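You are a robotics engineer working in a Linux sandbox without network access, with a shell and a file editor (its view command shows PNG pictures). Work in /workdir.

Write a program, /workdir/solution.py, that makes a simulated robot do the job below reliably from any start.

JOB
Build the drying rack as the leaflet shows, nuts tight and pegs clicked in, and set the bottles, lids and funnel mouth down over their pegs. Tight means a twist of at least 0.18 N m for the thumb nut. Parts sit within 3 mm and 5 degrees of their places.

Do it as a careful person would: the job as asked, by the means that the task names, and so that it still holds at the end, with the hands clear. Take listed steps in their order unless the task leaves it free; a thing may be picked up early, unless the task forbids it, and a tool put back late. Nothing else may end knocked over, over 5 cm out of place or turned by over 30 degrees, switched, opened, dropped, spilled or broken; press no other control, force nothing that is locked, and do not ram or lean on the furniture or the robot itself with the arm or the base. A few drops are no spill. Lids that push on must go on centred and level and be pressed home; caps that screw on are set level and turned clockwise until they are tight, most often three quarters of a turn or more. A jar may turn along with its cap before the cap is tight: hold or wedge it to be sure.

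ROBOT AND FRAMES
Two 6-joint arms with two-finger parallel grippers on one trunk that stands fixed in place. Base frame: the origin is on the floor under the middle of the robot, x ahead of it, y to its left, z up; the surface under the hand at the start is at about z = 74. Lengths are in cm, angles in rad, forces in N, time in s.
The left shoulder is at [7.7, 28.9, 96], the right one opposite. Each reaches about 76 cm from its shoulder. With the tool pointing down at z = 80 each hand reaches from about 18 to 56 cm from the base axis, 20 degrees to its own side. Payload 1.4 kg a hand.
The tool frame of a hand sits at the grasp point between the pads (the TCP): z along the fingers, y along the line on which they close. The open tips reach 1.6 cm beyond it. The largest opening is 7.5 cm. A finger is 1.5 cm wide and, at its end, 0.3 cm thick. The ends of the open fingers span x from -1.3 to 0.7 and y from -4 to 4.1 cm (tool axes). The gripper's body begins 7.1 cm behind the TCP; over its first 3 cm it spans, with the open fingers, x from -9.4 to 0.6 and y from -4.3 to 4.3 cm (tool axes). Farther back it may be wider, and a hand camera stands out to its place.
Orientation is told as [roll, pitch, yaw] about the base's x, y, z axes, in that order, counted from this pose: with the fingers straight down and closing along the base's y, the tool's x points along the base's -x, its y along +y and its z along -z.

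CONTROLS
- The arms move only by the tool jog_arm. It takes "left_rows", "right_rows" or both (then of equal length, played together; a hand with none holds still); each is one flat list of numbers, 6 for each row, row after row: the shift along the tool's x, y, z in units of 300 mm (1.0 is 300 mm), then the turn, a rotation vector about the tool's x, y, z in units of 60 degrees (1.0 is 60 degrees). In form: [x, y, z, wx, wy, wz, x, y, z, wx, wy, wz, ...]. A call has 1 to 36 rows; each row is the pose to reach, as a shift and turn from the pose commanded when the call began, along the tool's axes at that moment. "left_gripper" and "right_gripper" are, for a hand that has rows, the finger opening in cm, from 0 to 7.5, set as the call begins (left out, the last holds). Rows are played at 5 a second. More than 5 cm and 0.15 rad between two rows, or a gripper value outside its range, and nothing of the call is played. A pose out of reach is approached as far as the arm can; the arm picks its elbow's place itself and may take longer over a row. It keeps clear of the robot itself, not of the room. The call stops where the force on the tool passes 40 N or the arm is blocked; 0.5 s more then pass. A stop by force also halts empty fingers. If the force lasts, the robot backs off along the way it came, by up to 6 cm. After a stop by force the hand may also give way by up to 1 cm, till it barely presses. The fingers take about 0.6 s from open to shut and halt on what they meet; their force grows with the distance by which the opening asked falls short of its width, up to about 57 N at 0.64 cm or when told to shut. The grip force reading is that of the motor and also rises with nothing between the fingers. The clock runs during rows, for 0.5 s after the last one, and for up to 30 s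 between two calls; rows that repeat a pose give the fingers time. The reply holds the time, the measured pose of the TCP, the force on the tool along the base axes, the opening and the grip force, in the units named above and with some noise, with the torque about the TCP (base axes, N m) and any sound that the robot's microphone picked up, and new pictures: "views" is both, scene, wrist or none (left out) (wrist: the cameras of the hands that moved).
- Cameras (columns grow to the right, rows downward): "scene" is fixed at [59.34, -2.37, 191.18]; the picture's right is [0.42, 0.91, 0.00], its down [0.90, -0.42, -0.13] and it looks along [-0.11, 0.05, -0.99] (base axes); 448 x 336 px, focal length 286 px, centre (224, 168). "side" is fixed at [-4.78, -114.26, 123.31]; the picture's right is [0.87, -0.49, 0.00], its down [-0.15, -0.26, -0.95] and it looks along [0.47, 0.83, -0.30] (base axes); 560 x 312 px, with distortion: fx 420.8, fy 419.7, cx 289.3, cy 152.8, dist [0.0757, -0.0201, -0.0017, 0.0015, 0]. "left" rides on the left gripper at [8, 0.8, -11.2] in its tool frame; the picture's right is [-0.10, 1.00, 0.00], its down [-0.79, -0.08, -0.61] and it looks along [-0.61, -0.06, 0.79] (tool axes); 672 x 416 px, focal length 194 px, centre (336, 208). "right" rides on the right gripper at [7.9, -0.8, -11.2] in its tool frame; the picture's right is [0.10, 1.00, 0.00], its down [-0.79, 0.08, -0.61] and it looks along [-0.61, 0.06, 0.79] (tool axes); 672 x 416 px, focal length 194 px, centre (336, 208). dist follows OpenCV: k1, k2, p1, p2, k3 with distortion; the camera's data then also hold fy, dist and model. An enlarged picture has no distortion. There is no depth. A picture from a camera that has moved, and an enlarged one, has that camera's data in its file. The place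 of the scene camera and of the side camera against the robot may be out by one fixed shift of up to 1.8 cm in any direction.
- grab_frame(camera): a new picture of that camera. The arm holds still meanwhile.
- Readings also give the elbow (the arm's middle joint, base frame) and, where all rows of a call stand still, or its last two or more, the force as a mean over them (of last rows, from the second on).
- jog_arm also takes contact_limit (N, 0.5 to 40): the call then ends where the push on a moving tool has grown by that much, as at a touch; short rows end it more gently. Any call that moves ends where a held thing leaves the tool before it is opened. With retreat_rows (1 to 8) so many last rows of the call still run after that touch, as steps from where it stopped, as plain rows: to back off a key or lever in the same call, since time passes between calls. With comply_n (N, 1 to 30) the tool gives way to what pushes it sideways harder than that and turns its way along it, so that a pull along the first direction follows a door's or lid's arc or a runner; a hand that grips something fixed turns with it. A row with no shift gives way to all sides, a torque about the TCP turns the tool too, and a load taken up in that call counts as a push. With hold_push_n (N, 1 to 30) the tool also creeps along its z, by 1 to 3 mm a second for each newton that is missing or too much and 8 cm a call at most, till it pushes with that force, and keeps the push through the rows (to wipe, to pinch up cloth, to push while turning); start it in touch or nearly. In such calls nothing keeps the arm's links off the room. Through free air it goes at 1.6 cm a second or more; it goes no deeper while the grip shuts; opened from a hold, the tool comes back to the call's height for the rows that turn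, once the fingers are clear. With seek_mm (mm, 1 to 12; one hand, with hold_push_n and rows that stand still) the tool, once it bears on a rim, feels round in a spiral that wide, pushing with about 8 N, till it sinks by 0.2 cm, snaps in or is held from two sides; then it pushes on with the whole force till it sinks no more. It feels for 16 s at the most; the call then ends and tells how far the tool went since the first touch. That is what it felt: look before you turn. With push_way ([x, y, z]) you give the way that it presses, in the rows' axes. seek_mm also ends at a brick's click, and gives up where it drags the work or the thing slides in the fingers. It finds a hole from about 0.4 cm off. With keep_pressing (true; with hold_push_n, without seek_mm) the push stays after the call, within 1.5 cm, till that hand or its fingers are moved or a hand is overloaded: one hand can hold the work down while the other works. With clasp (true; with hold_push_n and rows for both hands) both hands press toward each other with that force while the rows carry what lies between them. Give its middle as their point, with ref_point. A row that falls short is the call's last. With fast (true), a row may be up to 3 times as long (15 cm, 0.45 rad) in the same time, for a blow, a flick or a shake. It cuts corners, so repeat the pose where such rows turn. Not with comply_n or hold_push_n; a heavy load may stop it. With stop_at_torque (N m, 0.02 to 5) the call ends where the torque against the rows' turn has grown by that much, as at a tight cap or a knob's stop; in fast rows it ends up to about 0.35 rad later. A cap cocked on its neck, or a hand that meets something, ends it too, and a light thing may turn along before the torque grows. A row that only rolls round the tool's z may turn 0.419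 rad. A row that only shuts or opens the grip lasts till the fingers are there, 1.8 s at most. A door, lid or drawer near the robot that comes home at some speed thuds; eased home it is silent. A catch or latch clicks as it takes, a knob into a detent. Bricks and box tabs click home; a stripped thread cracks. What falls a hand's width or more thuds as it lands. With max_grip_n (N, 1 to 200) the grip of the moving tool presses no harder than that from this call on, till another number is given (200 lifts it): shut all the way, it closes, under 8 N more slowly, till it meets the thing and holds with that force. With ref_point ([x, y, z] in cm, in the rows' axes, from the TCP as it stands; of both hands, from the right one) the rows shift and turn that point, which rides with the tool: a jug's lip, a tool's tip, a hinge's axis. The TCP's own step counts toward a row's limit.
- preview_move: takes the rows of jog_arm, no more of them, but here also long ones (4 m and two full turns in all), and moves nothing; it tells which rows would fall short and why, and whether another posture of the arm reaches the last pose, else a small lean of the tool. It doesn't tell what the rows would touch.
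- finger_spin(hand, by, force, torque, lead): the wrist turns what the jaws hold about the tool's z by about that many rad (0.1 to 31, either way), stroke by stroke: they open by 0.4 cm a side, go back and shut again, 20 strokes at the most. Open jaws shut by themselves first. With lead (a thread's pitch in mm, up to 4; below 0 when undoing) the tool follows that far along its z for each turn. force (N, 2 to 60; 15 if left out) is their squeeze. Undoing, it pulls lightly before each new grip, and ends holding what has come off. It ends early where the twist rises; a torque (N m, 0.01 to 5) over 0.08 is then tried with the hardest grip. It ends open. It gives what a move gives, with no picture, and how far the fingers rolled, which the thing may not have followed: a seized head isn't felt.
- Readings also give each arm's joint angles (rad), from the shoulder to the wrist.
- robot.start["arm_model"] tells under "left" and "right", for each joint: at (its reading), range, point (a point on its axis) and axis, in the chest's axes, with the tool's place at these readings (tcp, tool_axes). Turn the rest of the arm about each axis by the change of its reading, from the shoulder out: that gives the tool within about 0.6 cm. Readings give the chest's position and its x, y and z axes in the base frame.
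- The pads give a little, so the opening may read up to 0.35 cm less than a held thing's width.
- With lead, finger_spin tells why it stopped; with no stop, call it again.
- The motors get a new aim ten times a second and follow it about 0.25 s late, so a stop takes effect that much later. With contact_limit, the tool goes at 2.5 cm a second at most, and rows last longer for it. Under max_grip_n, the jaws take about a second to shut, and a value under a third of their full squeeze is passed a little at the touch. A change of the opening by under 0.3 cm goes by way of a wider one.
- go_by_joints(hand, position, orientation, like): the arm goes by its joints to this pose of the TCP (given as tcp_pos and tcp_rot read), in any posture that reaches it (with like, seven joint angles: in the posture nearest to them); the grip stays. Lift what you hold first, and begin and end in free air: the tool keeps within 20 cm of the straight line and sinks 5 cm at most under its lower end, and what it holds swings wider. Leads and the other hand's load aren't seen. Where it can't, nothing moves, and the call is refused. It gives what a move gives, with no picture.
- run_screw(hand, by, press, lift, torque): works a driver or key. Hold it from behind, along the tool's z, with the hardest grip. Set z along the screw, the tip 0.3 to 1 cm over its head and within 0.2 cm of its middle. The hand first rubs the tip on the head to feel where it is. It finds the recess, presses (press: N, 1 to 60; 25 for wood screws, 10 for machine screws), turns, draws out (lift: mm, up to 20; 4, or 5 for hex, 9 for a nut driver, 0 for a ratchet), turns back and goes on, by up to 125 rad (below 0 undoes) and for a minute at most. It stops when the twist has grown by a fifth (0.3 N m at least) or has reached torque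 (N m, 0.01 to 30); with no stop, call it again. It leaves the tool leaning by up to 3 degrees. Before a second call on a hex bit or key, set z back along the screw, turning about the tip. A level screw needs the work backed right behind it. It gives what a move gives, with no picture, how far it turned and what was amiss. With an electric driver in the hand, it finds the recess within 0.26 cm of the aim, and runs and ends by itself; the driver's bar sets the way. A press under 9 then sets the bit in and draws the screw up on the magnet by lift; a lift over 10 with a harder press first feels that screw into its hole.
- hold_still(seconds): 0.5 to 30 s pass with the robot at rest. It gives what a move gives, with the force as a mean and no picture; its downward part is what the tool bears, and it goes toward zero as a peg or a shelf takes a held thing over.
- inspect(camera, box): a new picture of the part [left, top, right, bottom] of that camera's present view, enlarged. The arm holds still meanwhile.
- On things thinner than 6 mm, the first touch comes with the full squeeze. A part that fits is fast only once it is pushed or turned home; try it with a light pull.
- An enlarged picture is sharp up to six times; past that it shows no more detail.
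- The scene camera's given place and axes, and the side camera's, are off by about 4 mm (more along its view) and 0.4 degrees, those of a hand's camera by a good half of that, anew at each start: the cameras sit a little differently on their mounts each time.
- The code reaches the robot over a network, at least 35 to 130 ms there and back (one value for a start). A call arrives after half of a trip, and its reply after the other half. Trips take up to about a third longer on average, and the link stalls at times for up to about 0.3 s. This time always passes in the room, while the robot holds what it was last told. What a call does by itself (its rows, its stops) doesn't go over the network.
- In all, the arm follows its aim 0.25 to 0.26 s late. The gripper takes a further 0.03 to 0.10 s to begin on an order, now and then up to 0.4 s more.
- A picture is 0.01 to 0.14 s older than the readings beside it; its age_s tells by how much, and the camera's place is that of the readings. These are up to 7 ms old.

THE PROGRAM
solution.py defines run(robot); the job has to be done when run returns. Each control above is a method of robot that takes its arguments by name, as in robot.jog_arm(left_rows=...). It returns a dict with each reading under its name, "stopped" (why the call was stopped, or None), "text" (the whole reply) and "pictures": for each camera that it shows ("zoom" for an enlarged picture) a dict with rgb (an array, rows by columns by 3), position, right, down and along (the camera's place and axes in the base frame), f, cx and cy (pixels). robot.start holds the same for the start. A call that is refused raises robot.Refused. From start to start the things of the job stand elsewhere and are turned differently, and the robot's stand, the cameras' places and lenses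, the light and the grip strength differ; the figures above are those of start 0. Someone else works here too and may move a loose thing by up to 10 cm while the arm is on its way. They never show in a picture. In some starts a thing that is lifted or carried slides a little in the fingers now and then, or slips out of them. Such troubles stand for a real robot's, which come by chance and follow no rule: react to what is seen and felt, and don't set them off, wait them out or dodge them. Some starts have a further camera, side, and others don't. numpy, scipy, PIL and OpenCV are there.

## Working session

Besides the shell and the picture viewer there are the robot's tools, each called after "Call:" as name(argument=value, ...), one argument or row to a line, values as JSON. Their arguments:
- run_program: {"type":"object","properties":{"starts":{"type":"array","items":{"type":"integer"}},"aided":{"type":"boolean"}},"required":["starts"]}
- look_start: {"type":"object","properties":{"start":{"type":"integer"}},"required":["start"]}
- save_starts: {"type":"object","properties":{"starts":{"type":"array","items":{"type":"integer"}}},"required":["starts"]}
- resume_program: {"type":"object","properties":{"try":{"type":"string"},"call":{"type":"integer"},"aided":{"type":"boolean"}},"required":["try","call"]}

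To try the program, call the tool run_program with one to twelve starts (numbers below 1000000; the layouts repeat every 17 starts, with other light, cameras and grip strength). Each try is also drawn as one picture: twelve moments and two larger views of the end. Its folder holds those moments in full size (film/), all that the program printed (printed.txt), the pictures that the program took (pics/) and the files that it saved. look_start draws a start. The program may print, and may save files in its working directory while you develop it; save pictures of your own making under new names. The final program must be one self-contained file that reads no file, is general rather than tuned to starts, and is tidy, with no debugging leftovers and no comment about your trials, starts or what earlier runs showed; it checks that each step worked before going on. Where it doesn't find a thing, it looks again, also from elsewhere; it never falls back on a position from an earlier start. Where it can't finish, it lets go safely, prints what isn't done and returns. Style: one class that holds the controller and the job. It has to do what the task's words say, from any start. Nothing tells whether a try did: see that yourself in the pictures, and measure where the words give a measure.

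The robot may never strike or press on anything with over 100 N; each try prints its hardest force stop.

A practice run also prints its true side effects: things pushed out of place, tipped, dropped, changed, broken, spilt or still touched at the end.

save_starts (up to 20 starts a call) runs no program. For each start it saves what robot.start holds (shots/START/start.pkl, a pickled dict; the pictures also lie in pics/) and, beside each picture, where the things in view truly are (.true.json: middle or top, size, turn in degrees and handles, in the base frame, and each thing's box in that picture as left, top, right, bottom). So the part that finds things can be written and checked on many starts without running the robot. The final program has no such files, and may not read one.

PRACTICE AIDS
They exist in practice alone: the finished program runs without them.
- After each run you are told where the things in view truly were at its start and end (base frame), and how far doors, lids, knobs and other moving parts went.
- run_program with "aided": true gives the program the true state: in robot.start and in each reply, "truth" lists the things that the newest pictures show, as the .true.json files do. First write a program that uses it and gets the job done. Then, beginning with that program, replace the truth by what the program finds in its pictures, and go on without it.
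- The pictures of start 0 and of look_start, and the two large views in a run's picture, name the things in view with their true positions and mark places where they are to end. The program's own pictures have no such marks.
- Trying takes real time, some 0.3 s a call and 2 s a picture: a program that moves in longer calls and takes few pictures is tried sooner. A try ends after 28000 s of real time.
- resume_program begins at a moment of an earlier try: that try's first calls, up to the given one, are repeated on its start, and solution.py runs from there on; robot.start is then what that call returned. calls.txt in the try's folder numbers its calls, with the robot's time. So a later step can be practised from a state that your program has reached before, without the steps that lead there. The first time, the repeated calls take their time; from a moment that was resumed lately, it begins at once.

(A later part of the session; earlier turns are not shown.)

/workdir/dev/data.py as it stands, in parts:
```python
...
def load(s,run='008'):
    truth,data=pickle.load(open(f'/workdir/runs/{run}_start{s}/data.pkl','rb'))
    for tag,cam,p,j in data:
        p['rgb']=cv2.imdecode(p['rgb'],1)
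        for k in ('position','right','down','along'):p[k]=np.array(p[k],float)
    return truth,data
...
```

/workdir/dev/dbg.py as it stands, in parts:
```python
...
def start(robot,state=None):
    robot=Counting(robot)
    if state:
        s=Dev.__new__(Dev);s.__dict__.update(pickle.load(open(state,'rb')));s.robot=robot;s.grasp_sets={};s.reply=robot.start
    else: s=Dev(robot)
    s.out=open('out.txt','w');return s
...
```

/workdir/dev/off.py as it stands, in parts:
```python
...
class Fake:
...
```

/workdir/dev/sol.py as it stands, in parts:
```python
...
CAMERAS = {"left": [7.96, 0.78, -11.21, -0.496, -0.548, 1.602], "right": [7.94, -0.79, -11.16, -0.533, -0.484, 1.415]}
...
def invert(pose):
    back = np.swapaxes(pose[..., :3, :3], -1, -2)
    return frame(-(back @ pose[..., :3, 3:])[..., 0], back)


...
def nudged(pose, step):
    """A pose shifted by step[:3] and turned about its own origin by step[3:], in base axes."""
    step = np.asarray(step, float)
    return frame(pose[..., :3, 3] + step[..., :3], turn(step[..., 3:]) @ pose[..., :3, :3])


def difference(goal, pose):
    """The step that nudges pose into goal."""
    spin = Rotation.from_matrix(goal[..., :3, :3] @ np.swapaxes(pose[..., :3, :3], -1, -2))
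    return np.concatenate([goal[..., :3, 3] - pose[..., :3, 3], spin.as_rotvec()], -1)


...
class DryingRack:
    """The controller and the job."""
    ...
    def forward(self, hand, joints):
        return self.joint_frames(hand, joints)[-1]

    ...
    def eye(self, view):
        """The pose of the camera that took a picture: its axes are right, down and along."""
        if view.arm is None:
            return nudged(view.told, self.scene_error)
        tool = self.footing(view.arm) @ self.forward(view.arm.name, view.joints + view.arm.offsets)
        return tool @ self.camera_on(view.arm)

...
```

```bash
cd /workdir; cat src/45_calib.py src/50_find.py src/55_survey.py
```

```text
    # ------------------------------------------------------------------ landmarks and calibration

    def top_view(self, view, height):
        """A picture laid flat on the grid at this height, and where it shows anything."""
        lens = np.array([[view.focal, 0, view.centre[0] - 0.5], [0, view.focal, view.centre[1] - 0.5], [0, 0, 1]])
        cells = np.c_[[0, CELL, 0], [CELL, 0, 0], np.r_[GRID[0, 0], height] - view.eye[:3, 3]]
        colours = cv2.warpPerspective(cv2.GaussianBlur(view.rgb, (0, 0), 0.7), lens @ view.eye[:3, :3].T @ cells,
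                                      GRID.shape[1::-1], None, cv2.INTER_LINEAR | cv2.WARP_INVERSE_MAP, cv2.BORDER_REPLICATE)
        coarse = GRID[2::4, 2::4]
        points = np.dstack([coarse, np.full(coarse.shape[:2], height + 1)]).reshape(-1, 3)
        shown = (~self.covered(view, points) & (self.project(view, points)[1] < (60 if view.arm else 200)))
        shown = cv2.erode(shown.reshape(coarse.shape[:2]).astype(np.uint8), np.ones((2, 2), np.uint8))
        return colours.astype(np.float32), np.kron(shown, np.ones((4, 4), np.float32))

    def find_landmark(self, kind, views):
        """Searches the pictures of one camera pose for the pan, the deck or the block."""
        form, thing, best = SHAPES[kind], Record(kind=kind, pose=None), None
        colours, shown = self.top_view(views[0], TABLE + 2)
        tint = cv2.resize(np.log(colours + 12) @ form.tint.astype(np.float32), None, None, 0.5, 0.5, cv2.INTER_AREA)
        shown, half = shown[::2, ::2], form.corners[:, :2].max(0)
        offsets = np.stack(np.meshgrid(*[np.arange(-42, 43) * 2 * CELL] * 2, indexing="ij"), -1)
        yaws, merits = np.arange(-90, 90, 7.5) * DEG, []
        for yaw in yaws:
            beyond = (np.abs(offsets @ turn(yaw * UP)[:2, :2]) - half).max(-1)
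            zones = [(beyond < 0) & (beyond > -2.5), (beyond > 0.5) & (beyond < 2.5)]
            inner, outer = (cv2.filter2D(tint, -1, (zone / zone.sum()).astype(np.float32)) for zone in zones)
            merits.append((inner - outer) * shown)
        for row, column in peaks(np.max(merits, 0), 8, 4, 0.1):
            yaw = yaws[np.argmax([merit[row, column] for merit in merits])]
            for flip in (0, np.pi) if len(form.holes) else (0,):
                guess = level(*GRID[2 * row, 2 * column], LANDMARK_HEIGHTS[kind], yaw + flip)
                fit = self.locate(thing, guess, spread(0.7, 0.01, 0.2, 0.07), views[:1], 5)
                fit = self.locate(thing, fit.pose, spread(0.3, 0.01, 0.3, 0.01), views)
                if fit.points > 60 and fit.score > 0.45 and (best is None or fit.score > best.score):
                    best = fit
        if best is not None:
            thing.pose = level(*best.pose[:2, 3], LANDMARK_HEIGHTS[kind], yaw_of(best.pose))
            return thing
        return None

    def sight_landmarks(self, views, shift, spin):
        """Where the landmarks appear from one camera pose, which is in doubt by a shift and a spin."""
        sightings, eye = [], views[0].eye
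        for thing in self.things:
            if thing.kind in LANDMARK_HEIGHTS:
                fit = self.locate(thing, thing.pose, swung(spread(shift, spin), eye, thing.pose), views[:1], 6)
                fit = self.locate(thing, fit.pose, swung(spread(0.15, 0.003), eye, thing.pose), views)
                if fit.points > 50 and fit.score > 0.5:
                    doubt = np.linalg.inv(fit.told / 4 + 1e-4 * np.eye(6))
                    doubt += swung(spread(0.03, 0.12 * DEG if views[0].arm else 0), eye, thing.pose)
                    sightings.append(Record(view=views[0], thing=thing, seen=invert(eye) @ fit.pose,
                                            weight=np.linalg.inv(np.linalg.cholesky(doubt))))
        return sightings

    def calibrate(self, sightings):
        """Fits the joints' offsets, the cameras' mounts and the landmarks' poses to the sightings."""
        marks = [thing for thing in self.things if thing.kind in LANDMARK_HEIGHTS]
        poses, arms = [mark.pose for mark in marks], list(self.arms.values())
        of_arm = np.r_[np.array([0.6, 0.6, 1.3, 2.0, 2.0, 2.3]) * DEG, 1.2, 0.4, 0.5, 0.3 * DEG, 0.35 * DEG, 1e-5,
                       [0.2] * 3, [0.2 * DEG] * 3]
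        spreads = np.r_[[0.9] * 3, [0.35 * DEG] * 3, of_arm, of_arm, np.tile([3, 3, 0.02, 0.001, 0.001, 0.1], len(marks))]
        groups = [(arm, [one for one in sightings if one.view.arm is arm]) for arm in [None] + arms]

        def misfit(values):
            blocks = (values * spreads).reshape(-1, 6)
            self.scene_error = blocks[0]
            for arm, block in zip(arms, (blocks[1:4], blocks[4:7])):
                arm.offsets, arm.base, arm.mount = block
            for mark, pose, step in zip(marks, poses, blocks[7:]):
                mark.pose = nudged(pose, step)
            misses = [values]
            for arm, group in groups:
                if group:
                    eyes = self.eye(Record(arm=arm, joints=np.array([one.view.joints for one in group])) if arm else group[0].view)
                    steps = difference(eyes @ [one.seen for one in group], np.array([one.thing.pose for one in group]))
                    steps = np.einsum("nij,nj->ni", [one.weight for one in group], steps)
                    misses.append((steps / (1 + (steps ** 2).sum(1, keepdims=True) / 30) ** 0.35).ravel())
            return np.concatenate(misses)

        known = np.concatenate([self.scene_error] + [np.r_[arm.offsets, arm.base, arm.mount] for arm in arms]
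                               + [np.zeros(6 * len(marks))])
        return misfit(least_squares(misfit, known / spreads, method="lm", xtol=1e-4, ftol=1e-4).x)

    # ------------------------------------------------------------------ finding the loose parts

    def overview(self, views):
        """The mean over pictures, on the grid, of the colours' logarithms and of pale fine detail."""
        logs, detail, count = np.zeros(GRID.shape[:2] + (3,), np.float32), 0.0, 0.0
        for view in views:
            colours, shown = self.top_view(view, TABLE + 1.3)
            flat = cv2.log(colours + 12)
            red, green, blue = cv2.split(flat)
            pale = (np.maximum(np.abs(red - green), np.abs(blue - green)) < 0.25) & (green > 4.1)
            corners = np.sqrt(np.maximum(cv2.cornerMinEigenVal(green, 7, 3), 0))
            detail = detail + shown * corners / (corners + 0.03) * cv2.blur(pale.astype(np.float32), (5, 5))
            logs, count = logs + flat * shown[..., None], count + shown
        logs = (logs + 0.01 * np.median(logs[count > 0] / count[count > 0, None], axis=0)) / (count[..., None] + 0.01)
        return logs.astype(np.float32), detail / (count + 0.4), count

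    def seeds(self, kind, overview):
        """The places that look most like a part of this kind, best first."""
        logs, detail, count = overview
        form = SHAPES[kind]
        if form.tint.any():
            tint = logs @ form.tint.astype(np.float32)
            reach = int(max(form.radius, form.length / 2) / CELL + 5)
            around = cv2.morphologyEx(cv2.blur(tint, (3, 3)), cv2.MORPH_OPEN, np.ones((2 * reach + 1,) * 2, np.uint8))
            evidence = cv2.GaussianBlur(tint - around, (0, 0), 0.6 * max(form.radius, form.length / 3) / CELL) * (count > 0)
        else:
            evidence = cv2.GaussianBlur(detail, (0, 0), 2.0)
        return [GRID[row, column] for row, column in peaks(evidence, 5, 60, 0.25)]

    def taken(self, points, but=None, margin=0.0):
        """Which points lie in a known thing."""
        return self.clearance(np.atleast_2d(points), self.obstacles(but)) < margin

    @staticmethod
    def attitudes(kind, place):
        """The ways in which a part may rest with its bulge over a place, the usual ones first."""
        form, bulge = SHAPES[kind], BULGES[kind]
        axes = np.roll(circle(12), 6, 0) @ turn(-15 * DEG * UP).T
        lying = [(along(np.r_[place, TABLE + 0.4 + form.radius] - bulge * axis, axis), spread(0.6, 0.17, 0.4)) for axis in axes]
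        upright = [(level(*place, TABLE + 0.3), spread(0.6, 0.07, 0.3, 1e-3))]
        upturned = [(along(np.r_[place, TABLE + 0.3 + form.length], -UP), spread(0.6, 0.07, 0.3, 1e-3))]
        return [lying[:1], upright + upturned + lying[1:]] if kind == "bottle" else [upright, lying + upturned]

    def best_views(self, views, point, count):
        """The pictures that show a point sharpest, one from each camera pose."""
        chosen, points = {}, point + 1.2 * circle(6) + 1.2 * UP
        for view in sorted(views, key=lambda view: np.linalg.norm(view.eye[:3, 3] - point) / view.focal):
            place = view.eye[:3, 3].round().tobytes()
            if place not in chosen and len(chosen) < count and self.covered(view, points).mean() < 0.4:
                chosen[place] = view
        return list(chosen.values())

    def try_part(self, thing, guesses, views):
        """The best fit of a part from several guesses with their doubts."""
        if len(guesses) > 2:
            first = [self.locate(thing, pose, doubt, views[:3], 2, 0.07) for pose, doubt in guesses]
            guesses = [(first[index].pose, guesses[index][1]) for index in np.argsort([-self.merit(fit) for fit in first])[:3]]
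        return max((self.locate(thing, pose, doubt, views, 4, 0.07) for pose, doubt in guesses), key=self.merit)

    @staticmethod
    def merit(fit):
        return fit.score * fit.points / (fit.points + 25)

    def find_parts(self, kind, count, views, overview, near=None):
        """Adds up to count parts of a kind to the known things, and gives them."""
        places = [place for place in self.seeds(kind, overview) if near is None or np.linalg.norm(place - near) < 16]
        found, doubtful, looked = [], [], {}
        for stage in (0, 1):
            for index, place in enumerate(places[:24]):
                point = np.r_[place, TABLE + 1.3]
                if len(found) == count or self.taken(point, margin=0.2):
                    continue
                thing = Record(kind=kind, pose=None, state="loose")
                shown = self.best_views(views, point, 5)
                fit = self.try_part(thing, self.attitudes(kind, place)[stage], shown)
                self.log(kind, stage, index, place, fit.pose[:3, 3], fit.pose[:3, 2], len(shown), fit.points, round(self.merit(fit), 2))
                if self.merit(fit) > SURE[kind]:
                    thing.pose = fit.pose
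                    found.append(thing)
                    self.things.append(thing)
        return found

    def obstacles(self, but=None):
        return [(piece, thing.pose) for thing in self.things if thing is not but and thing.pose is not None
                for piece in SHAPES[thing.kind].pieces]

    @staticmethod
    def clearance(points, obstacles, far=3.0):
        """About how far each point keeps from the obstacles, up to far."""
        flat = points.reshape(-1, 3)
        least, low, high = np.full(len(flat), far), flat.min(0), flat.max(0)
        for piece, pose in obstacles:
            middle, reach = pose[:3, :3] @ piece.middle + pose[:3, 3], piece.radius + far
            if (middle > low - reach).all() and (middle < high + reach).all():
                near = np.flatnonzero(((flat - middle) ** 2).sum(1) < reach ** 2)
                local = (flat[near] - pose[:3, 3]) @ pose[:3, :3]
                least[near] = np.minimum(least[near], (local @ piece.planes[:, :3].T + piece.planes[:, 3]).max(1))
        return least.reshape(points.shape[:-1])

    # ------------------------------------------------------------------ looking the table over

    def scene_pictures(self, middle):
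        """Enlarged pictures of the scene camera that cover the table round a point."""
        corners = np.array(list(itertools.product((-15, 15), (-15, 15), (0,))))
        return [self.look(None, middle + [x, y, 0] + corners) for x, y in itertools.product((-12, 14), (-42, -14, 14, 42))]

    def hand_pictures(self, arm):
        """A wide picture of a hand's camera, and two enlarged ones of the half that the hand leaves free."""
        return [self.look(arm)] + [self.look(arm, box=[left, 20, left + 336, 228]) for left in (15, 321)]

    def tour(self, arm):
        """The pictures that a hand takes at its stations."""
        side, groups = SIDE[arm.name], []
        for ahead, beside, height, yaw, tilt in STATIONS:
            place = [max(self.pan.pose[0, 3] + ahead, 26), self.pan.pose[1, 3] + side * beside, height]
            tools = frame(place, turn(side * yaw * DEG * UP) @ turn(np.arange(tilt, 50, 5)[:, None] * [0, -DEG, 0]) @ FINGERS_DOWN)
            joints, room = self.inverse(arm.name, tools)
            if (room > 0.08).any():
                self.follow(arm, [joints[room > 0.08][0]], grip=0.3)
                groups.append(self.hand_pictures(arm))
        self.park(arm)
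        return groups

    def find_leaflet(self, views, overview):
        """The leaflet, known by the plan that is printed on it. It stands somewhere behind the pan."""
        plan, fits = Record(kind="plan", pose=None), []
        green = cv2.GaussianBlur(overview[0] @ SHAPES["deck"].tint.astype(np.float32), (0, 0), 10)
        behind = GRID - self.pan.pose[:2, 3]
        for row, column in peaks(green * (behind[..., 0] > 12) * (np.abs(behind[..., 1]) < 30), 16, 3, 0.1):
            place = np.r_[GRID[row, column], TABLE]
            shown = self.best_views(views, place + [-1, 0, 4], 5)
            fits += [self.locate(plan, level(*(place + [back, 10.2, 0])), spread(1.8, 1e-3, 1e-3, 0.12), shown, 6, 0.1)
                     for back in (-3, -7)]
        fit = max(fits, key=self.merit, default=None)
        self.log("leaflet", [round(self.merit(one), 2) for one in fits], fit and fit.pose[:3, 3] - self.pan.pose[:3, 3])
        if fit is not None and self.merit(fit) > 0.4:
            self.things.append(Record(kind="leaflet", pose=fit.pose))
        else:
            self.things.append(Record(kind="leaflet", pose=level(*(self.pan.pose[:3, 3] + [16, 0, 0]))))

    def survey(self):
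        """Calibrates the arms and the cameras, and finds everything on the table."""
        for arm in self.arms.values():
            self.follow(arm, [PARKED * [SIDE[arm.name], 1, 1, 1, 1, 1]], grip=0.3)
        scene = [self.look()]
        self.pan = self.find_landmark("pan", scene)
        if self.pan is None:
            raise Failed("the pan was not found")
        self.things.append(self.pan)
        groups = [scene + self.scene_pictures(self.pan.pose[:3, 3])]
        for arm in self.arms.values():
            groups += self.tour(arm)
        views = sum(groups, [])
        for kind, offset in (("deck", [0, 4.8, 0]), ("block", [-2.7, 0, 0])):
            thing = next(filter(None, (self.find_landmark(kind, group) for group in groups)), None)
            if thing is not None:
                thing.state, thing.tray = "loose", offset
                self.things.append(thing)
        for shift, spin in ((1.0, 2.5 * DEG), (0.3, 0.4 * DEG)):
            sightings = [one for group in groups for one in self.sight_landmarks(
                group[:1] if shift == 1 and group[0].arm else group, *((shift, spin) if group[0].arm else (0.3, 0.003)))]
            misses = self.calibrate(sightings)
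            self.log("calibrated", len(sightings), np.sqrt((misses ** 2).mean()), [np.degrees(arm.offsets) for arm in self.arms.values()])
            for view in views:
                view.eye = self.eye(view)
        for thing in [thing for thing in self.things if hasattr(thing, "tray")]:
            self.things.append(Record(kind="tray", pose=level(*carry(thing.pose, thing.tray)[:2], TABLE, yaw_of(thing.pose))))
        overview = self.overview([view for group in groups for view in group[1:]])
        self.find_leaflet(views, overview)
        self.views = views
        for kind, count in COUNTS.items():
            self.find_parts(kind, count, views, overview)
```

```bash
cd /workdir; cat src/60_plan.py src/70_hand.py src/80_job.py src/99_run.py; cat dev/dbg.py dev/off.py dev/build.sh dev/t_a.py dev/t_b.py
```

```text
    # ------------------------------------------------------------------ planning

    def relief(self, but=None):
        """The height of everything known on the grid, widened by several margins."""
        heights = np.full(GRID.shape[:2], TABLE, np.float32)
        for piece, pose in self.obstacles(but):
            corners = (carry(pose, piece.corners)[:, :2] - GRID[0, 0]) / CELL
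            (a, b), (c, d) = np.maximum(corners.min(0), 0).astype(int), np.maximum(corners.max(0) + 2, 1).astype(int)
            normals = piece.planes[:, :3] @ pose[:3, :3].T
            slants = np.where(np.abs(normals[:, 2]) < 1e-6, 1e-6, normals[:, 2])
            levels = (normals @ pose[:3, 3] - piece.planes[:, 3] + 0.02 - GRID[a:c, b:d] @ normals[:, :2].T) / slants
            top, bottom = np.where(slants > 0, levels, 999).min(-1), np.where(slants < 0, levels, 0).max(-1)
            heights[a:c, b:d] = np.maximum(heights[a:c, b:d], np.where(top > bottom, top - 0.02, 0))
        return {margin: cv2.dilate(heights, cv2.getStructuringElement(cv2.MORPH_ELLIPSE, (2 * round(margin / CELL) + 1,) * 2))
                for margin in (0, 0.25, 0.5, 1.0, 2.0)}

    @staticmethod
    def headroom(poses, points, relief, margins):
        """How far the points of each pose keep above the relief, for each margin."""
        spots = carry(poses, points)
        rows, columns = (np.clip((spots[..., k] - GRID[0, 0, k]) / CELL + 0.5, 0, GRID.shape[k] - 1).astype(int) for k in (0, 1))
        return [(spots[..., 2] - relief[margin][rows, columns]).min(-1) for margin in margins]

    @staticmethod
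    def both_fingers(points, gap):
        return np.vstack([(points + [0, gap / 2, 0]) * [1, side, 1] for side in (1, -1)])

    def grasps(self, kind):
        """The tool's poses in a part's frame from which it can be pinched, their widths and their drawbacks."""
        if kind not in self.grasp_sets:
            tools, widths, costs = [], [], []
            pieces = [(piece, np.eye(4)) for piece in SHAPES[kind].pieces]
            for low, high, radius in BANDS[kind]:
                heights = np.linspace(low + 0.35, high - 0.25, 2 + int((high - low) / 1.3))
                for height, depth, tilt in itertools.product(heights, (0.1, 0.65, 1.05), np.arange(-75, 76, 7.5) * DEG):
                    rotation = turn([0, -tilt, 0]) @ FINGERS_DOWN
                    tool = frame(height * UP - rotation @ [-0.05, 0, depth] + (TAB if kind == "deck" else 0), rotation)
                    line = (np.linspace(low - height, high - height, 60)[:, None] * rotation[2] + [-0.05, 0, depth])
                    on_pad = (line[:, 0] < 0.6) & (line[:, 2] < 1.6) & (line[:, 2] > -1) & (line[:, 0] > line[:, 2] * 0.5 - 1.4)
                    fingers = carry(tool, self.both_fingers(np.vstack([TIP_POINTS, ROOT_POINTS]), 2 * radius + 0.2))
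                    if self.clearance(fingers, pieces).min() > 0 and self.clearance(carry(tool, BODY_POINTS), pieces).min() > 0.8:
                        contact = on_pad.mean() * (high - low)
                        tools.append(tool), widths.append(2 * radius)
                        costs.append(1.5 * max(0, 1.4 - contact) + 0.6 * (tilt - 0.3) ** 2 + 0.3 * depth
                                     + 0.12 * abs(height - BULGES.get(kind, 1.0)))
            self.grasp_sets[kind] = Record(tools=np.array(tools), widths=np.array(widths), costs=np.array(costs))
        return self.grasp_sets[kind]

    def strain(self, arm, tools, widths, relief, play):
        """How awkward and how tight each pose is for the hand, open by play beyond these widths."""
        costs = np.full(len(tools), np.inf)
        picked = np.flatnonzero((np.abs(tools[:, 2, 1]) < 0.3) & (tools[:, 2, 2] < -0.2))
        picked = picked[self.inverse(arm.name, tools[picked])[1] > -0.12]
        if not len(picked):
            return costs
        joints, room = self.joints_for(arm, tools[picked])
        room = np.minimum(room, self.joints_for(arm, raised(tools[picked], 5))[1] + 0.02)
        costs[picked] = np.where(room > 0.04, 4 * np.maximum(0.25 - room, 0) + 0.15 * joints[:, 5] ** 2 + 0.4 * joints[:, 4] ** 2
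                                 + 1.5 * np.abs(tools[picked, 2, 1]), np.inf)
        for width in np.unique(widths):
            picked = np.flatnonzero(np.isfinite(costs) & (widths == width))
            tips = np.vstack([self.both_fingers(TIP_POINTS, width + extra) for extra in (0, play)])
            least, near, far = self.headroom(tools[picked], tips, relief, (0.25, 0.5, 1.0))
            costs[picked] += np.where(least > 0.1, 3 * np.maximum(0.4 - least, 0) + 0.7 * (near < 0.05) + 0.4 * (far < 0.05), np.inf)
            picked = picked[np.isfinite(costs[picked])]
            least, = self.headroom(tools[picked], self.both_fingers(ROOT_POINTS, width + play), relief, (0.5,))
            near, far = self.headroom(tools[picked], BODY_POINTS, relief, (1.0, 2.0))
            costs[picked] += np.where((least > 0.3) & (near > 0.5), 0.6 * (far < 1.2), np.inf)
        return costs

    def stances(self, arm, kind, pose, relief, play, grasps=None, count=24):
        """For each grasp, the best pose of the tool on a part that lies at pose, and its strain."""
        grasps = grasps or self.grasps(kind)
        if kind != "deck":
            pose = along(pose[:3, 3], pose[:3, 2])
        spins = frame(rotation=turn(np.arange(1 if kind == "deck" else count)[:, None] * 2 * np.pi / count * UP))
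        tools = pose @ spins @ grasps.tools[:, None]
        costs = self.strain(arm, tools.reshape(-1, 4, 4), np.repeat(grasps.widths, len(spins)), relief, play).reshape(tools.shape[:2])
        return Record(arm=arm, costs=costs.min(1), tools=tools[np.arange(len(tools)), costs.argmin(1)], play=play, pose=pose)

    def resting_places(self, thing, relief):
        """Free places where a part may be put down on its way."""
        form, places = SHAPES[thing.kind], []
        for x, y in itertools.product((-13, -19, 12), (0, -12, 12, 26, -26)):
            spot = self.pan.pose[:3, 3] + [x, y, 0]
            floor = -self.headroom(frame(spot * [1, 1, 0]), np.zeros((1, 3)), relief, (0,))[0]
            if "peg" in thing.kind:
                poses = [along(spot * [1, 1, 0] + (floor + form.radius) * UP - BULGES[thing.kind] * axis, axis) for axis in circle(8)]
            else:
                poses = [level(spot[0], spot[1], floor)]
            places += [pose for pose in poses if floor < TABLE + 0.7
                       and self.headroom(pose, form.corners * [1, 1, 1], relief, (2.0,))[0] > -0.05]
        return places

    def plan(self, thing, goal):
        """The next move of a part toward its goal: the stance to take it with, and where to put it."""
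        relief, grasps = self.relief(thing), self.grasps(thing.kind)
        starts = [self.stances(arm, thing.kind, thing.pose, relief, play) for arm in self.arms.values() for play in (2.2, 1.0)]
        ends = [self.stances(arm, thing.kind, goal, relief, 1.0) for arm in self.arms.values()]

        def best(firsts, seconds):
            pairs = [(first, first.costs + second.costs + grasps.costs + (first.play < 2) * 1.0)
                     for first in firsts for second in seconds if first.arm is second.arm]
            first, costs = min(pairs, key=lambda pair: pair[1].min())
            index = costs.argmin()
            return Record(cost=costs[index], arm=first.arm, tool=first.tools[index], width=grasps.widths[index], play=first.play,
                          place=seconds[0].pose, grasp=grasps.tools[index])

        move = best(starts, ends)
        move.direct = True
        if move.cost > 4.5 and thing.kind != "deck":
            for place in self.resting_places(thing, relief):
                stops = [self.stances(arm, thing.kind, place, relief, 2.2) for arm in self.arms.values()]
                detour, onward = best(starts, stops), best(stops, ends)
                detour.cost, detour.direct, detour.onward = detour.cost + onward.cost + 1.0, False, onward
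                move = min(move, detour, key=lambda choice: choice.cost)
        return move

    # ------------------------------------------------------------------ taking and putting

    def carried_points(self, arm):
        """Points on a hand and on what it holds, in the tool's frame."""
        points = [BODY_POINTS, self.both_fingers(np.vstack([TIP_POINTS[::3], ROOT_POINTS]), max(arm.gap, 4))]
        if arm.held is not None:
            points += [carry(arm.held.grip, skin(piece, 2.0)) for piece in SHAPES[arm.held.kind].pieces]
        return np.vstack(points)

    def travel(self, arm, goal, grip=None):
        """Goes up, across over everything and down to a pose of the tool."""
        relief, points = self.relief(arm.held), self.carried_points(arm)
        start, ways = self.tool(arm), []
        lifts = np.arange(0, 25, 1.5)
        rises, falls = ([joints[:max(1, np.argmin(np.r_[room, -1] > 0.02))]][0] for joints, room
                        in (self.joints_for(arm, frame(lifts[:, None] * UP) @ pose) for pose in (start, goal)))
        for lift, fold in itertools.product((0, 2, 4, 6, 9, 12, 16), (0.0, 0.5, 1.0)):
            top = max(start[2, 3], goal[2, 3]) if lift else -np.inf
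            up, down = (joints[:1 + int(np.clip((top - pose[2, 3]) / 1.5 + lift - 1.5, 0, 99))] for joints, pose in ((rises, start), (falls, goal)))
            shares = np.linspace(0, 1, 17)[1:-1, None]
            across = up[-1] + shares * (down[-1] - up[-1])
            across[:, 1:4] += fold * np.sin(np.pi * shares) * (PARKED - across)[:, 1:4]
            spare = self.headroom(self.tool(arm, across), points, relief, (2.0,))[0].min()
            ways.append((min(spare, 2.0), -len(ways), np.vstack([up[1:], across, down[::-1]])))
            if spare >= 2.0:
                break
        spare, _, path = max(ways, key=lambda way: way[:2])
        self.log("travel", arm.name, len(ways), round(spare, 1))
        if not self.follow(arm, path, grip=grip):
            self.log("travel stopped", self.reply["text"][:300])
            return False
        return True

    def park(self, arm):
        joints = PARKED * [SIDE[arm.name], 1, 1, 1, 1, 1]
        if np.abs(arm.joints - joints).max() > 0.1:
            self.travel(arm, self.tool(arm, joints))

    def close_up(self, arm, thing, margin, more=()):
        """An enlarged picture of a thing, with a margin round it and more points in it."""
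        points = np.vstack([carry(thing.pose, SHAPES[thing.kind].corners[::5])] + list(more))
        return self.look(arm, (points[:, None] + margin * np.vstack([np.eye(3), -np.eye(3)])).reshape(-1, 3))

    def examine(self, arm, thing, shift):
        """Measures a resting part from close by. Tells whether it is where it was thought to be."""
        view = self.close_up(arm, thing, 1.0 + 2 * shift)
        if thing.kind == "deck":
            fit = self.locate(thing, thing.pose, spread(shift, 0.005, 0.15, 0.02), [view], 5)
        else:
            fit = self.locate(thing, thing.pose, spread(shift, 0.07, 0.2), [view], 5)
            if fit.pose[2, 2] > np.cos(7 * DEG):
                middle = carry(fit.pose, BULGES[thing.kind] * UP)
                floor = self.floor_under(thing, middle)
                guess = level(middle[0], middle[1], floor if abs(floor - fit.pose[2, 3]) < 0.45 else fit.pose[2, 3], yaw_of(fit.pose))
                upright = self.locate(thing, guess, spread(0.2, 0.004, 0.1), [view], 4)
                fit = upright if upright.score > fit.score - 0.05 else fit
        self.show(view, thing, fit, "examine")
        if self.merit(fit) < CLOSE[thing.kind]:
            return False
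        thing.pose = fit.pose
        return True

    def floor_under(self, thing, point):
        return point[2] - self.headroom(frame(point), np.zeros((1, 3)), self.relief(thing), (0,))[0]

    def gauge(self, arm, view=None):
        """Measures how a part sits in the fingers. Tells whether it is there."""
        thing, tool = arm.held, self.tool(arm)
        thing.pose = tool @ thing.grip
        view = view or self.close_up(arm, thing, 1.2)
        axes = np.kron(np.eye(2), tool[:3, :3])
        for slip in (1, 4):
            doubt = np.diag(np.square([0.12 * slip, 0.08, 0.12 * slip, 0.02, 0.035 * slip, 0.02]))
            fit = self.locate(thing, thing.pose, swung(axes @ doubt @ axes.T, tool, thing.pose), [view], 5)
            self.show(view, thing, fit, "gauge")
            if self.merit(fit) > CLOSE[thing.kind]:
                thing.pose, thing.grip = fit.pose, invert(tool) @ fit.pose
                return True
        return False

    def height_over(self, thing, tool):
        """How far the hand must rise from this pose for its fingertips to be above a thing."""
        top = carry(thing.pose, SHAPES[thing.kind].corners)[:, 2].max()
        return max(3.5, top + 1.5 - carry(tool, TIP_POINTS)[:, 2].min())

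    def pick(self, thing, move):
        """Takes a part up. Tells whether the hand then holds it."""
        arm, before = move.arm, thing.pose
        self.park(next(other for other in self.arms.values() if other is not arm))

        def tool():
            return thing.pose @ self.aligned(thing, before) @ invert(before) @ move.tool

        self.travel(arm, raised(move.tool, self.height_over(thing, move.tool)), move.width + move.play)
        if not self.examine(arm, thing, 0.35):
            return False
        self.slide(arm, raised(tool(), self.height_over(thing, tool()) - 1.0))
        self.slide(arm, raised(tool(), 0.4))
        if not self.examine(arm, thing, 0.12):
            self.slide(arm, raised(tool(), self.height_over(thing, tool())))
            return False
        self.slide(arm, tool())
        self.settle(arm, tool(), 0.12, 2)
        self.log("at grasp", difference(tool(), self.tool(arm)) * [1, 1, 1, 57, 57, 57])
        self.fingers(arm, move.width + 0.1)
        thing.grip = invert(self.tool(arm)) @ thing.pose
        self.fingers(arm, 0.0)
        arm.held = thing
        self.log("shut", arm.gap, move.width, self.reply[arm.name + "_grip_force"])
        self.slide(arm, raised(self.tool(arm), 4.0), 5.0)
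        return abs(arm.gap - move.width) < 0.55 and self.gauge(arm)

    @staticmethod
    def aligned(thing, other):
        """The spin about a round part's axis that brings its frame nearest to another."""
        if thing.kind == "deck":
            return np.eye(4)
        between = thing.pose[:3, :3].T @ other[:3, :3]
        return level(0, 0, 0, np.arctan2(between[1, 0] - between[0, 1], between[0, 0] + between[1, 1]))

    def release(self, arm, play=1.0):
        """Opens the fingers and goes straight up till they are clear of the part."""
        thing, tool = arm.held, self.tool(arm)
        thing.pose = tool @ thing.grip
        self.fingers(arm, arm.gap + 0.3 + play)
        arm.held = None
        self.slide(arm, raised(tool, self.height_over(thing, tool)), 6.0)

    def holding(self, arm, pose):
        """The tool's pose that puts the held part at pose."""
        return pose @ invert(arm.held.grip)

    # ------------------------------------------------------------------ the job

    def mount_deck(self):
        deck = self.deck = next(thing for thing in self.things if thing.kind == "deck")
        seat = raised(self.pan.pose, DECK_HEIGHT)
        if seat[0, 1] < 0:
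            seat = seat @ level(0, 0, 0, np.pi)
        move = self.plan(deck, seat)
        arm = move.arm
        if not self.pick(deck, move):
            raise Failed("pick")
        self.travel(arm, self.holding(arm, raised(seat, 5.0)))
        for height in (3.6, 2.9, 2.75, 2.7, 2.7):
            self.slide(arm, self.holding(arm, raised(seat, height)), 5.0)
            self.gauge(arm)
            view = self.look(None, carry(deck.pose, SHAPES["deck"].corners))
            fit = self.locate(deck, deck.pose, spread(0.3, 0.002, 0.05, 0.02), [view], 5)
            self.show(view, deck, fit, "scene")
            deck.grip = invert(self.tool(arm)) @ fit.pose
            miss = difference(raised(seat, height), fit.pose)
            self.log("deck miss", miss * [1, 1, 1, 57, 57, 57])
            if height < 2.8 and np.linalg.norm(miss[:2]) + 14.2 * abs(miss[5]) < 0.09:
                break
        for height in (2.0, 1.0, 0.0, -0.3):
            self.slide(arm, self.holding(arm, raised(seat, height)), 3.0, learn=False)
            self.log("deck down", height, difference(self.tool(arm) @ deck.grip, seat) * [1, 1, 1, 57, 57, 57], arm.force, self.heard[-100:])
        self.release(arm)
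        view = self.look(arm)
        fit = self.locate(deck, seat, spread(0.3, 0.02, 0.5), [view], 5)
        self.show(view, deck, fit, "seated")
        deck.pose, deck.state = seat, "placed"


def run(robot):
    DryingRack(robot).work()


import sys,pickle,time,traceback,os
np.set_printoptions(precision=2,suppress=True,linewidth=200)
class Counting:
    def __init__(s,r): s.r=r;s.n=0;s.start=r.start;s.Refused=r.Refused
    def __getattr__(s,k):
        f=getattr(s.r,k)
        def g(**a):
            s.n+=1;return f(**a)
        return g
class Dev(DryingRack):
    shown=0
    def log(s,*w):
        print(f"[{s.reply.get('time_s',0):.0f}s c{time.process_time():.0f} #{s.robot.n}]",*[round(float(x),3) if isinstance(x,(float,np.floating)) else x for x in w],file=s.out,flush=True)
    def show(s,view,thing,fit,tag):
        s.shown+=1;old=thing.pose
        s.log(f'  ({s.shown})',tag,thing.kind,'score',round(fit.score,2),fit.points,'moved',difference(fit.pose,old)*[1,1,1,57,57,57] if old is not None else '')
        im=view.rgb.copy();P=s.outline(SHAPES[thing.kind],fit.pose,view)[0];P=P[~s.covered(view,P,thing)]
        for u in s.project(view,P)[0]: cv2.circle(im,tuple(np.rint((u-.5)*16).astype(int)),14,(255,0,255),-1,cv2.LINE_AA,4)
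        cv2.putText(im,f'{s.shown} {tag} {fit.score:.2f}',(4,18),0,.6,(255,255,0),2)
        os.makedirs('dbg',exist_ok=True);cv2.imwrite(f'dbg/{s.shown:03d}.jpg',im[...,::-1])
        d=lambda x:{k:v for k,v in vars(x).items() if k not in('arm','rgb','hands')}
        pickle.dump(dict(view=d(view),rgb=cv2.imencode('.png',view.rgb)[1],hands=[p for _,p in view.hands],arm=view.arm and view.arm.name,kind=thing.kind,tag=tag,guess=old,pose=fit.pose,score=fit.score,things=[(t.kind,t.pose) for t in s.things if t is not thing]),open(f'dbg/{s.shown:03d}.pkl','wb'))
    def save(s,name):
        views=s.__dict__.pop('views',None)
        if views:
            for v in views: v.rgb=cv2.imencode('.png',v.rgb)[1]
            pickle.dump((s.arms,s.scene_error,s.things,views),open('survey.pkl','wb'))
        pickle.dump({k:v for k,v in vars(s).items() if k not in('robot','out','reply','grasp_sets')},open(f'state_{name}.pkl','wb'));s.log('SAVED',name,'call',s.robot.n)
def start(robot,state=None):
    robot=Counting(robot)
    if state:
        s=Dev.__new__(Dev);s.__dict__.update(pickle.load(open(state,'rb')));s.robot=robot;s.grasp_sets={};s.reply=robot.start
    else: s=Dev(robot)
    s.out=open('out.txt','w');return s
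def run(robot):
    s=None
    try: s=begin(robot);steps(s)
    except Exception: traceback.print_exc(file=s.out if s else sys.stdout)
    if s: s.log('END');s.out.close()
def begin(robot): return start(robot)
# offline helpers
import sys,importlib,pickle,time
sys.path.insert(0,'/workdir/dev')
import numpy as np,cv2
from sol import *
import sol,data
np.set_printoptions(precision=2,suppress=True,linewidth=200)
KIND={'drip pan':'pan','peg deck':'deck','wide-mouth bottle':'bottle','deep lid':'lid','small funnel':'funnel','thumb nut':'nut','long peg':'long peg','short peg':'short peg'}
class Fake:
    Refused=Exception
    def __init__(s,start): s.start=pickle.load(open(f'/workdir/shots/{start%17}/start.pkl','rb'))
def rack(start,run='008'):
    s=DryingRack(Fake(start));truth,d=data.load(start,run);views=[]
    for tag,cam,p,j in d:
        a=s.arms.get(cam)
        if a: a.joints,a.play,a.gap=j
        v=s.keep(p,a);v.tag=tag;v.cam=cam;views.append(v)
    return s,truth,views
def tpose(t):
    k=KIND[t['name']];c=np.array(t['centre'],float)
    if k=='pan': return level(c[0],c[1],74,t['yaw']*DEG)
    if k=='deck': return level(c[0],c[1],c[2]-.4,t['yaw']*DEG)
    if k=='bottle': return along(c+[4.4,0,0],[-1,0,0])
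    return level(c[0],c[1],c[2]-SHAPES[k].length/2)
def sig(*a): return np.diag(np.square(np.array(a,float))+1e-8)
def draw(s,view,items,scale=1,crop=None):
    im=view.rgb.copy()
    if scale!=1: im=cv2.resize(im,None,fx=scale,fy=scale,interpolation=cv2.INTER_CUBIC)
    allp=[]
    for th,pose in items:
        P=s.outline(SHAPES[th.kind],pose,view)[0];P=P[~s.covered(view,P,th)]
        for u in s.project(view,P)[0]:
            allp.append(u*scale);cv2.circle(im,tuple(np.rint((u*scale-.5)*16).astype(int)),12,(255,0,255),-1,cv2.LINE_AA,4)
    if crop and allp:
        c=(np.min(allp,0)+np.max(allp,0))/2;h=max(np.ptp(allp,axis=0).max()/2*1.25,20)
        im=cv2.resize(cv2.getRectSubPix(im,(int(2*h),int(2*h)),tuple(c)),(crop,crop),interpolation=cv2.INTER_AREA)
    return im
def stations(V): return [V[:9]]+[V[i:i+3] for i in range(9,len(V),3)]
def calib(s,V,log=False):
    St=stations(V)
    for k in LANDMARK_HEIGHTS:
        t=s.find_landmark(k,St[0])
        if t: s.things.append(t)
        elif log: print('not found',k)
    for sh,sp in ((1,2.5*DEG),(.3,.4*DEG)):
        S=[]
        for st in St: S+=s.sight_landmarks(st,*((sh,sp) if st[0].arm else (.3,.003)))
        m=s.calibrate(S)
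        for v in V: v.eye=s.eye(v)
    return S,m
def cal(st):
    s,truth,V=rack(st);s.scene_error,A,s.things=pickle.load(open(f'/workdir/dev/cal/{st}.pkl','rb'))
    for a,x in zip(s.arms.values(),A): a.offsets,a.base,a.mount=x
    for v in V: v.eye=s.eye(v)
    T={t['name']:t for t in truth};s.fix=s.things[0].pose@invert(tpose(T['drip pan']))
    return s,truth,V
ALL=(0,1,2,3,5,6,8,10,12,13,15,16)
def dbg(path):
    d=pickle.load(open('/workdir/runs/'+path+'.pkl','rb'));s=DryingRack(Fake(0))
    v=Record(**d['view']);v.rgb=cv2.imdecode(d['rgb'],1);v.arm=d['arm'] and s.arms[d['arm']]
    v.hands=list(zip([FINGER,FINGER,PALM,WRIST]*2,d['hands']))
    s.things=[Record(kind=k,pose=p) for k,p in d['things']];t=Record(kind=d['kind'],pose=d['guess']);s.things.append(t)
    return s,t,v,d
def state(path):
    s=DryingRack(Fake(0));s.__dict__.update(pickle.load(open('/workdir/runs/'+path,'rb')));return s
def survey(run):
    s=state(run+'/state_survey.pkl');s.arms,s.scene_error,s.things,V=pickle.load(open('/workdir/runs/'+run+'/survey.pkl','rb'))
    s.pan=s.things[1]
    for v in V: v.rgb=cv2.imdecode(v.rgb,1)
    return s,V
DryingRack.log=lambda s,*a:None
DryingRack.show=lambda s,*a:None
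#!/bin/bash
# usage: build.sh [tail.py]  -> /workdir/solution.py ; always writes dev/sol.py (no tail)
cd /workdir; cat src/[0-9]*.py > dev/sol.py
if [ -n "$1" ]; then if [ "$1" = final ]; then cp dev/sol.py solution.py; else cat dev/sol.py "$@" > solution.py; fi; fi
python3 -m py_compile dev/sol.py
def steps(s):
    s.survey();s.save('survey')
    for t in s.things: s.log(t.kind,t.pose[:3,3],t.pose[:3,2])
    s.mount_deck();s.save('deck')
def begin(robot): return start(robot,'/workdir/runs/009_start13/state_deck.pkl')
D=[1,1,1,57,57,57]
def steps(s):
    s.park(s.arms['left']);a=s.arms['right'];G=[]
    for n,(r,z,az,tilt,roll) in enumerate(((32,86,-19,10,13),(45,86,-5,0,0),(36,86,-5,0,0))):
        t=frame([6+r*np.cos(az*DEG),-30+r*np.sin(az*DEG),z],turn(az*DEG*UP)@turn([0,-tilt*DEG,0])@FINGERS_DOWN@turn(roll*DEG*UP))
        q,room=s.inverse('right',t)
        s.travel(a,s.tool(a,q),.3)
        if not n: continue
        s.log('cmd',np.degrees(a.command),'q',np.degrees(a.joints),s.reply['right_joint angles'],a.force)
        P=[]
        for w in (0,0,.02,.03,.05,.07,.1,.13,.25,.5,1,2):
            time.sleep(w);r=s.robot.grab_frame(camera='right');P.append((r['pictures']['right'],r.get('time_s'),s.keep(r['pictures']['right'],a)))
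        for p,t,v in P:
            nom=s.forward('right',a.joints)@nudged(np.eye(4),CAMERAS['right']);out=[]
            for o in s.sight_landmarks([v],1.0,2*DEG): out+=[o.thing.kind,difference(o.thing.pose@invert(o.seen),v.eye)[[0,2,4]]*[1,1,57]]
            s.log(t,p['age_s'],'told-nom',difference(v.told,nom)[[0,2,4]]*[1,1,57],*out)
        s.read(s.robot.hold_still(seconds=.5));s.log('q',np.degrees(a.joints),s.reply['right_joint angles'],a.force)
```

View /workdir/start0/pics/000_scene.png

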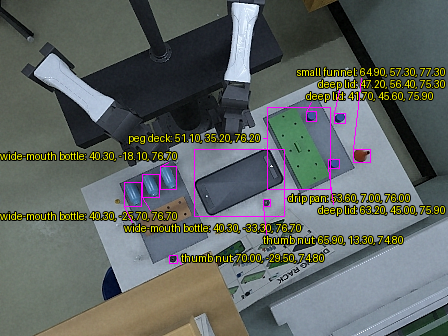

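```bash
cd /workdir; cat dev/ed.py dev/last.sh dev/py; cat > /tmp/a.py <<'E'
from off import *
for st in (0,1,2):
    S=pickle.load(open(f'/workdir/shots/{st}/start.pkl','rb'));s=DryingRack(Fake(st))
    for n in ('left','right'):
        p=S['pictures'][n]
        if st==0: print({k:v for k,v in p.items() if k!='rgb'})
        print(difference(invert(s.forward(n,s.arms[n].joints))@s.lenses[n].told,nudged(np.eye(4),CAMERAS[n]))*[1,1,1,57,57,57])
E
dev/py /tmp/a.py; ls runs | tail -5; ls runs/009_start13 runs/021*; cat runs/009_start13/calls.txt | tail -3
```

```text
def sub(f,*pairs):
    f='/workdir/'+f;s=open(f).read()
    for a,b in zip(pairs[::2],pairs[1::2]):
        assert a in s,(f,a)
        s=s.replace(a,b)
    open(f,'w').write(s)
#!/bin/bash
cd /workdir; d=$(ls -d runs/* | tail -1); echo $d; cat $d/out.txt | cut -c1-${1:-220}; tail -1 $d/calls.txt
#!/bin/bash
cd /workdir/dev; OMP_NUM_THREADS=1 OPENBLAS_NUM_THREADS=1 PYTHONPATH=/workdir/dev:$PYTHONPATH python3 "$@"
{'position': array([ 23.3 ,  12.56, 107.04]), 'right': array([ 0.1 ,  0.99, -0.01]), 'down': array([ 0.79, -0.07,  0.61]), 'along': array([ 0.61, -0.07, -0.79]), 'f': 193.8, 'cx': 336.0, 'cy': 208.0, 'age_s': 0.028}
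[-0.04  0.06  0.03 -0.07 -0.04  0.06]
{'position': array([ 21.  , -17.25, 113.53]), 'right': array([-0.1 ,  0.99,  0.01]), 'down': array([0.79, 0.07, 0.61]), 'along': array([ 0.61,  0.07, -0.79]), 'f': 193.8, 'cx': 336.0, 'cy': 208.0, 'age_s': 0.046}
[ 0.1  -0.01 -0.04 -0.05  0.03  0.05]
[-0.09  0.02 -0.01 -0.09  0.03 -0.03]
[ 0.05  0.09 -0.01 -0.13  0.01 -0.04]
[-0.04 -0.06 -0.    0.   -0.02 -0.  ]
[-0.03  0.06 -0.01 -0.08 -0.02  0.01]
017_start3
018_start3
019_start13
020_start13
021_start13
runs/009_start13:
calls.txt
dbg
film
film.png
out.txt
pics
printed.txt
solution.py
state_deck.pkl
state_survey.pkl
survey.pkl

runs/021_start13:
calls.txt
film
film.png
out.txt
pics
printed.txt
solution.py
96 98.8 s jog_arm
97 100.6 s jog_arm
98 100.7 s grab_frame
```

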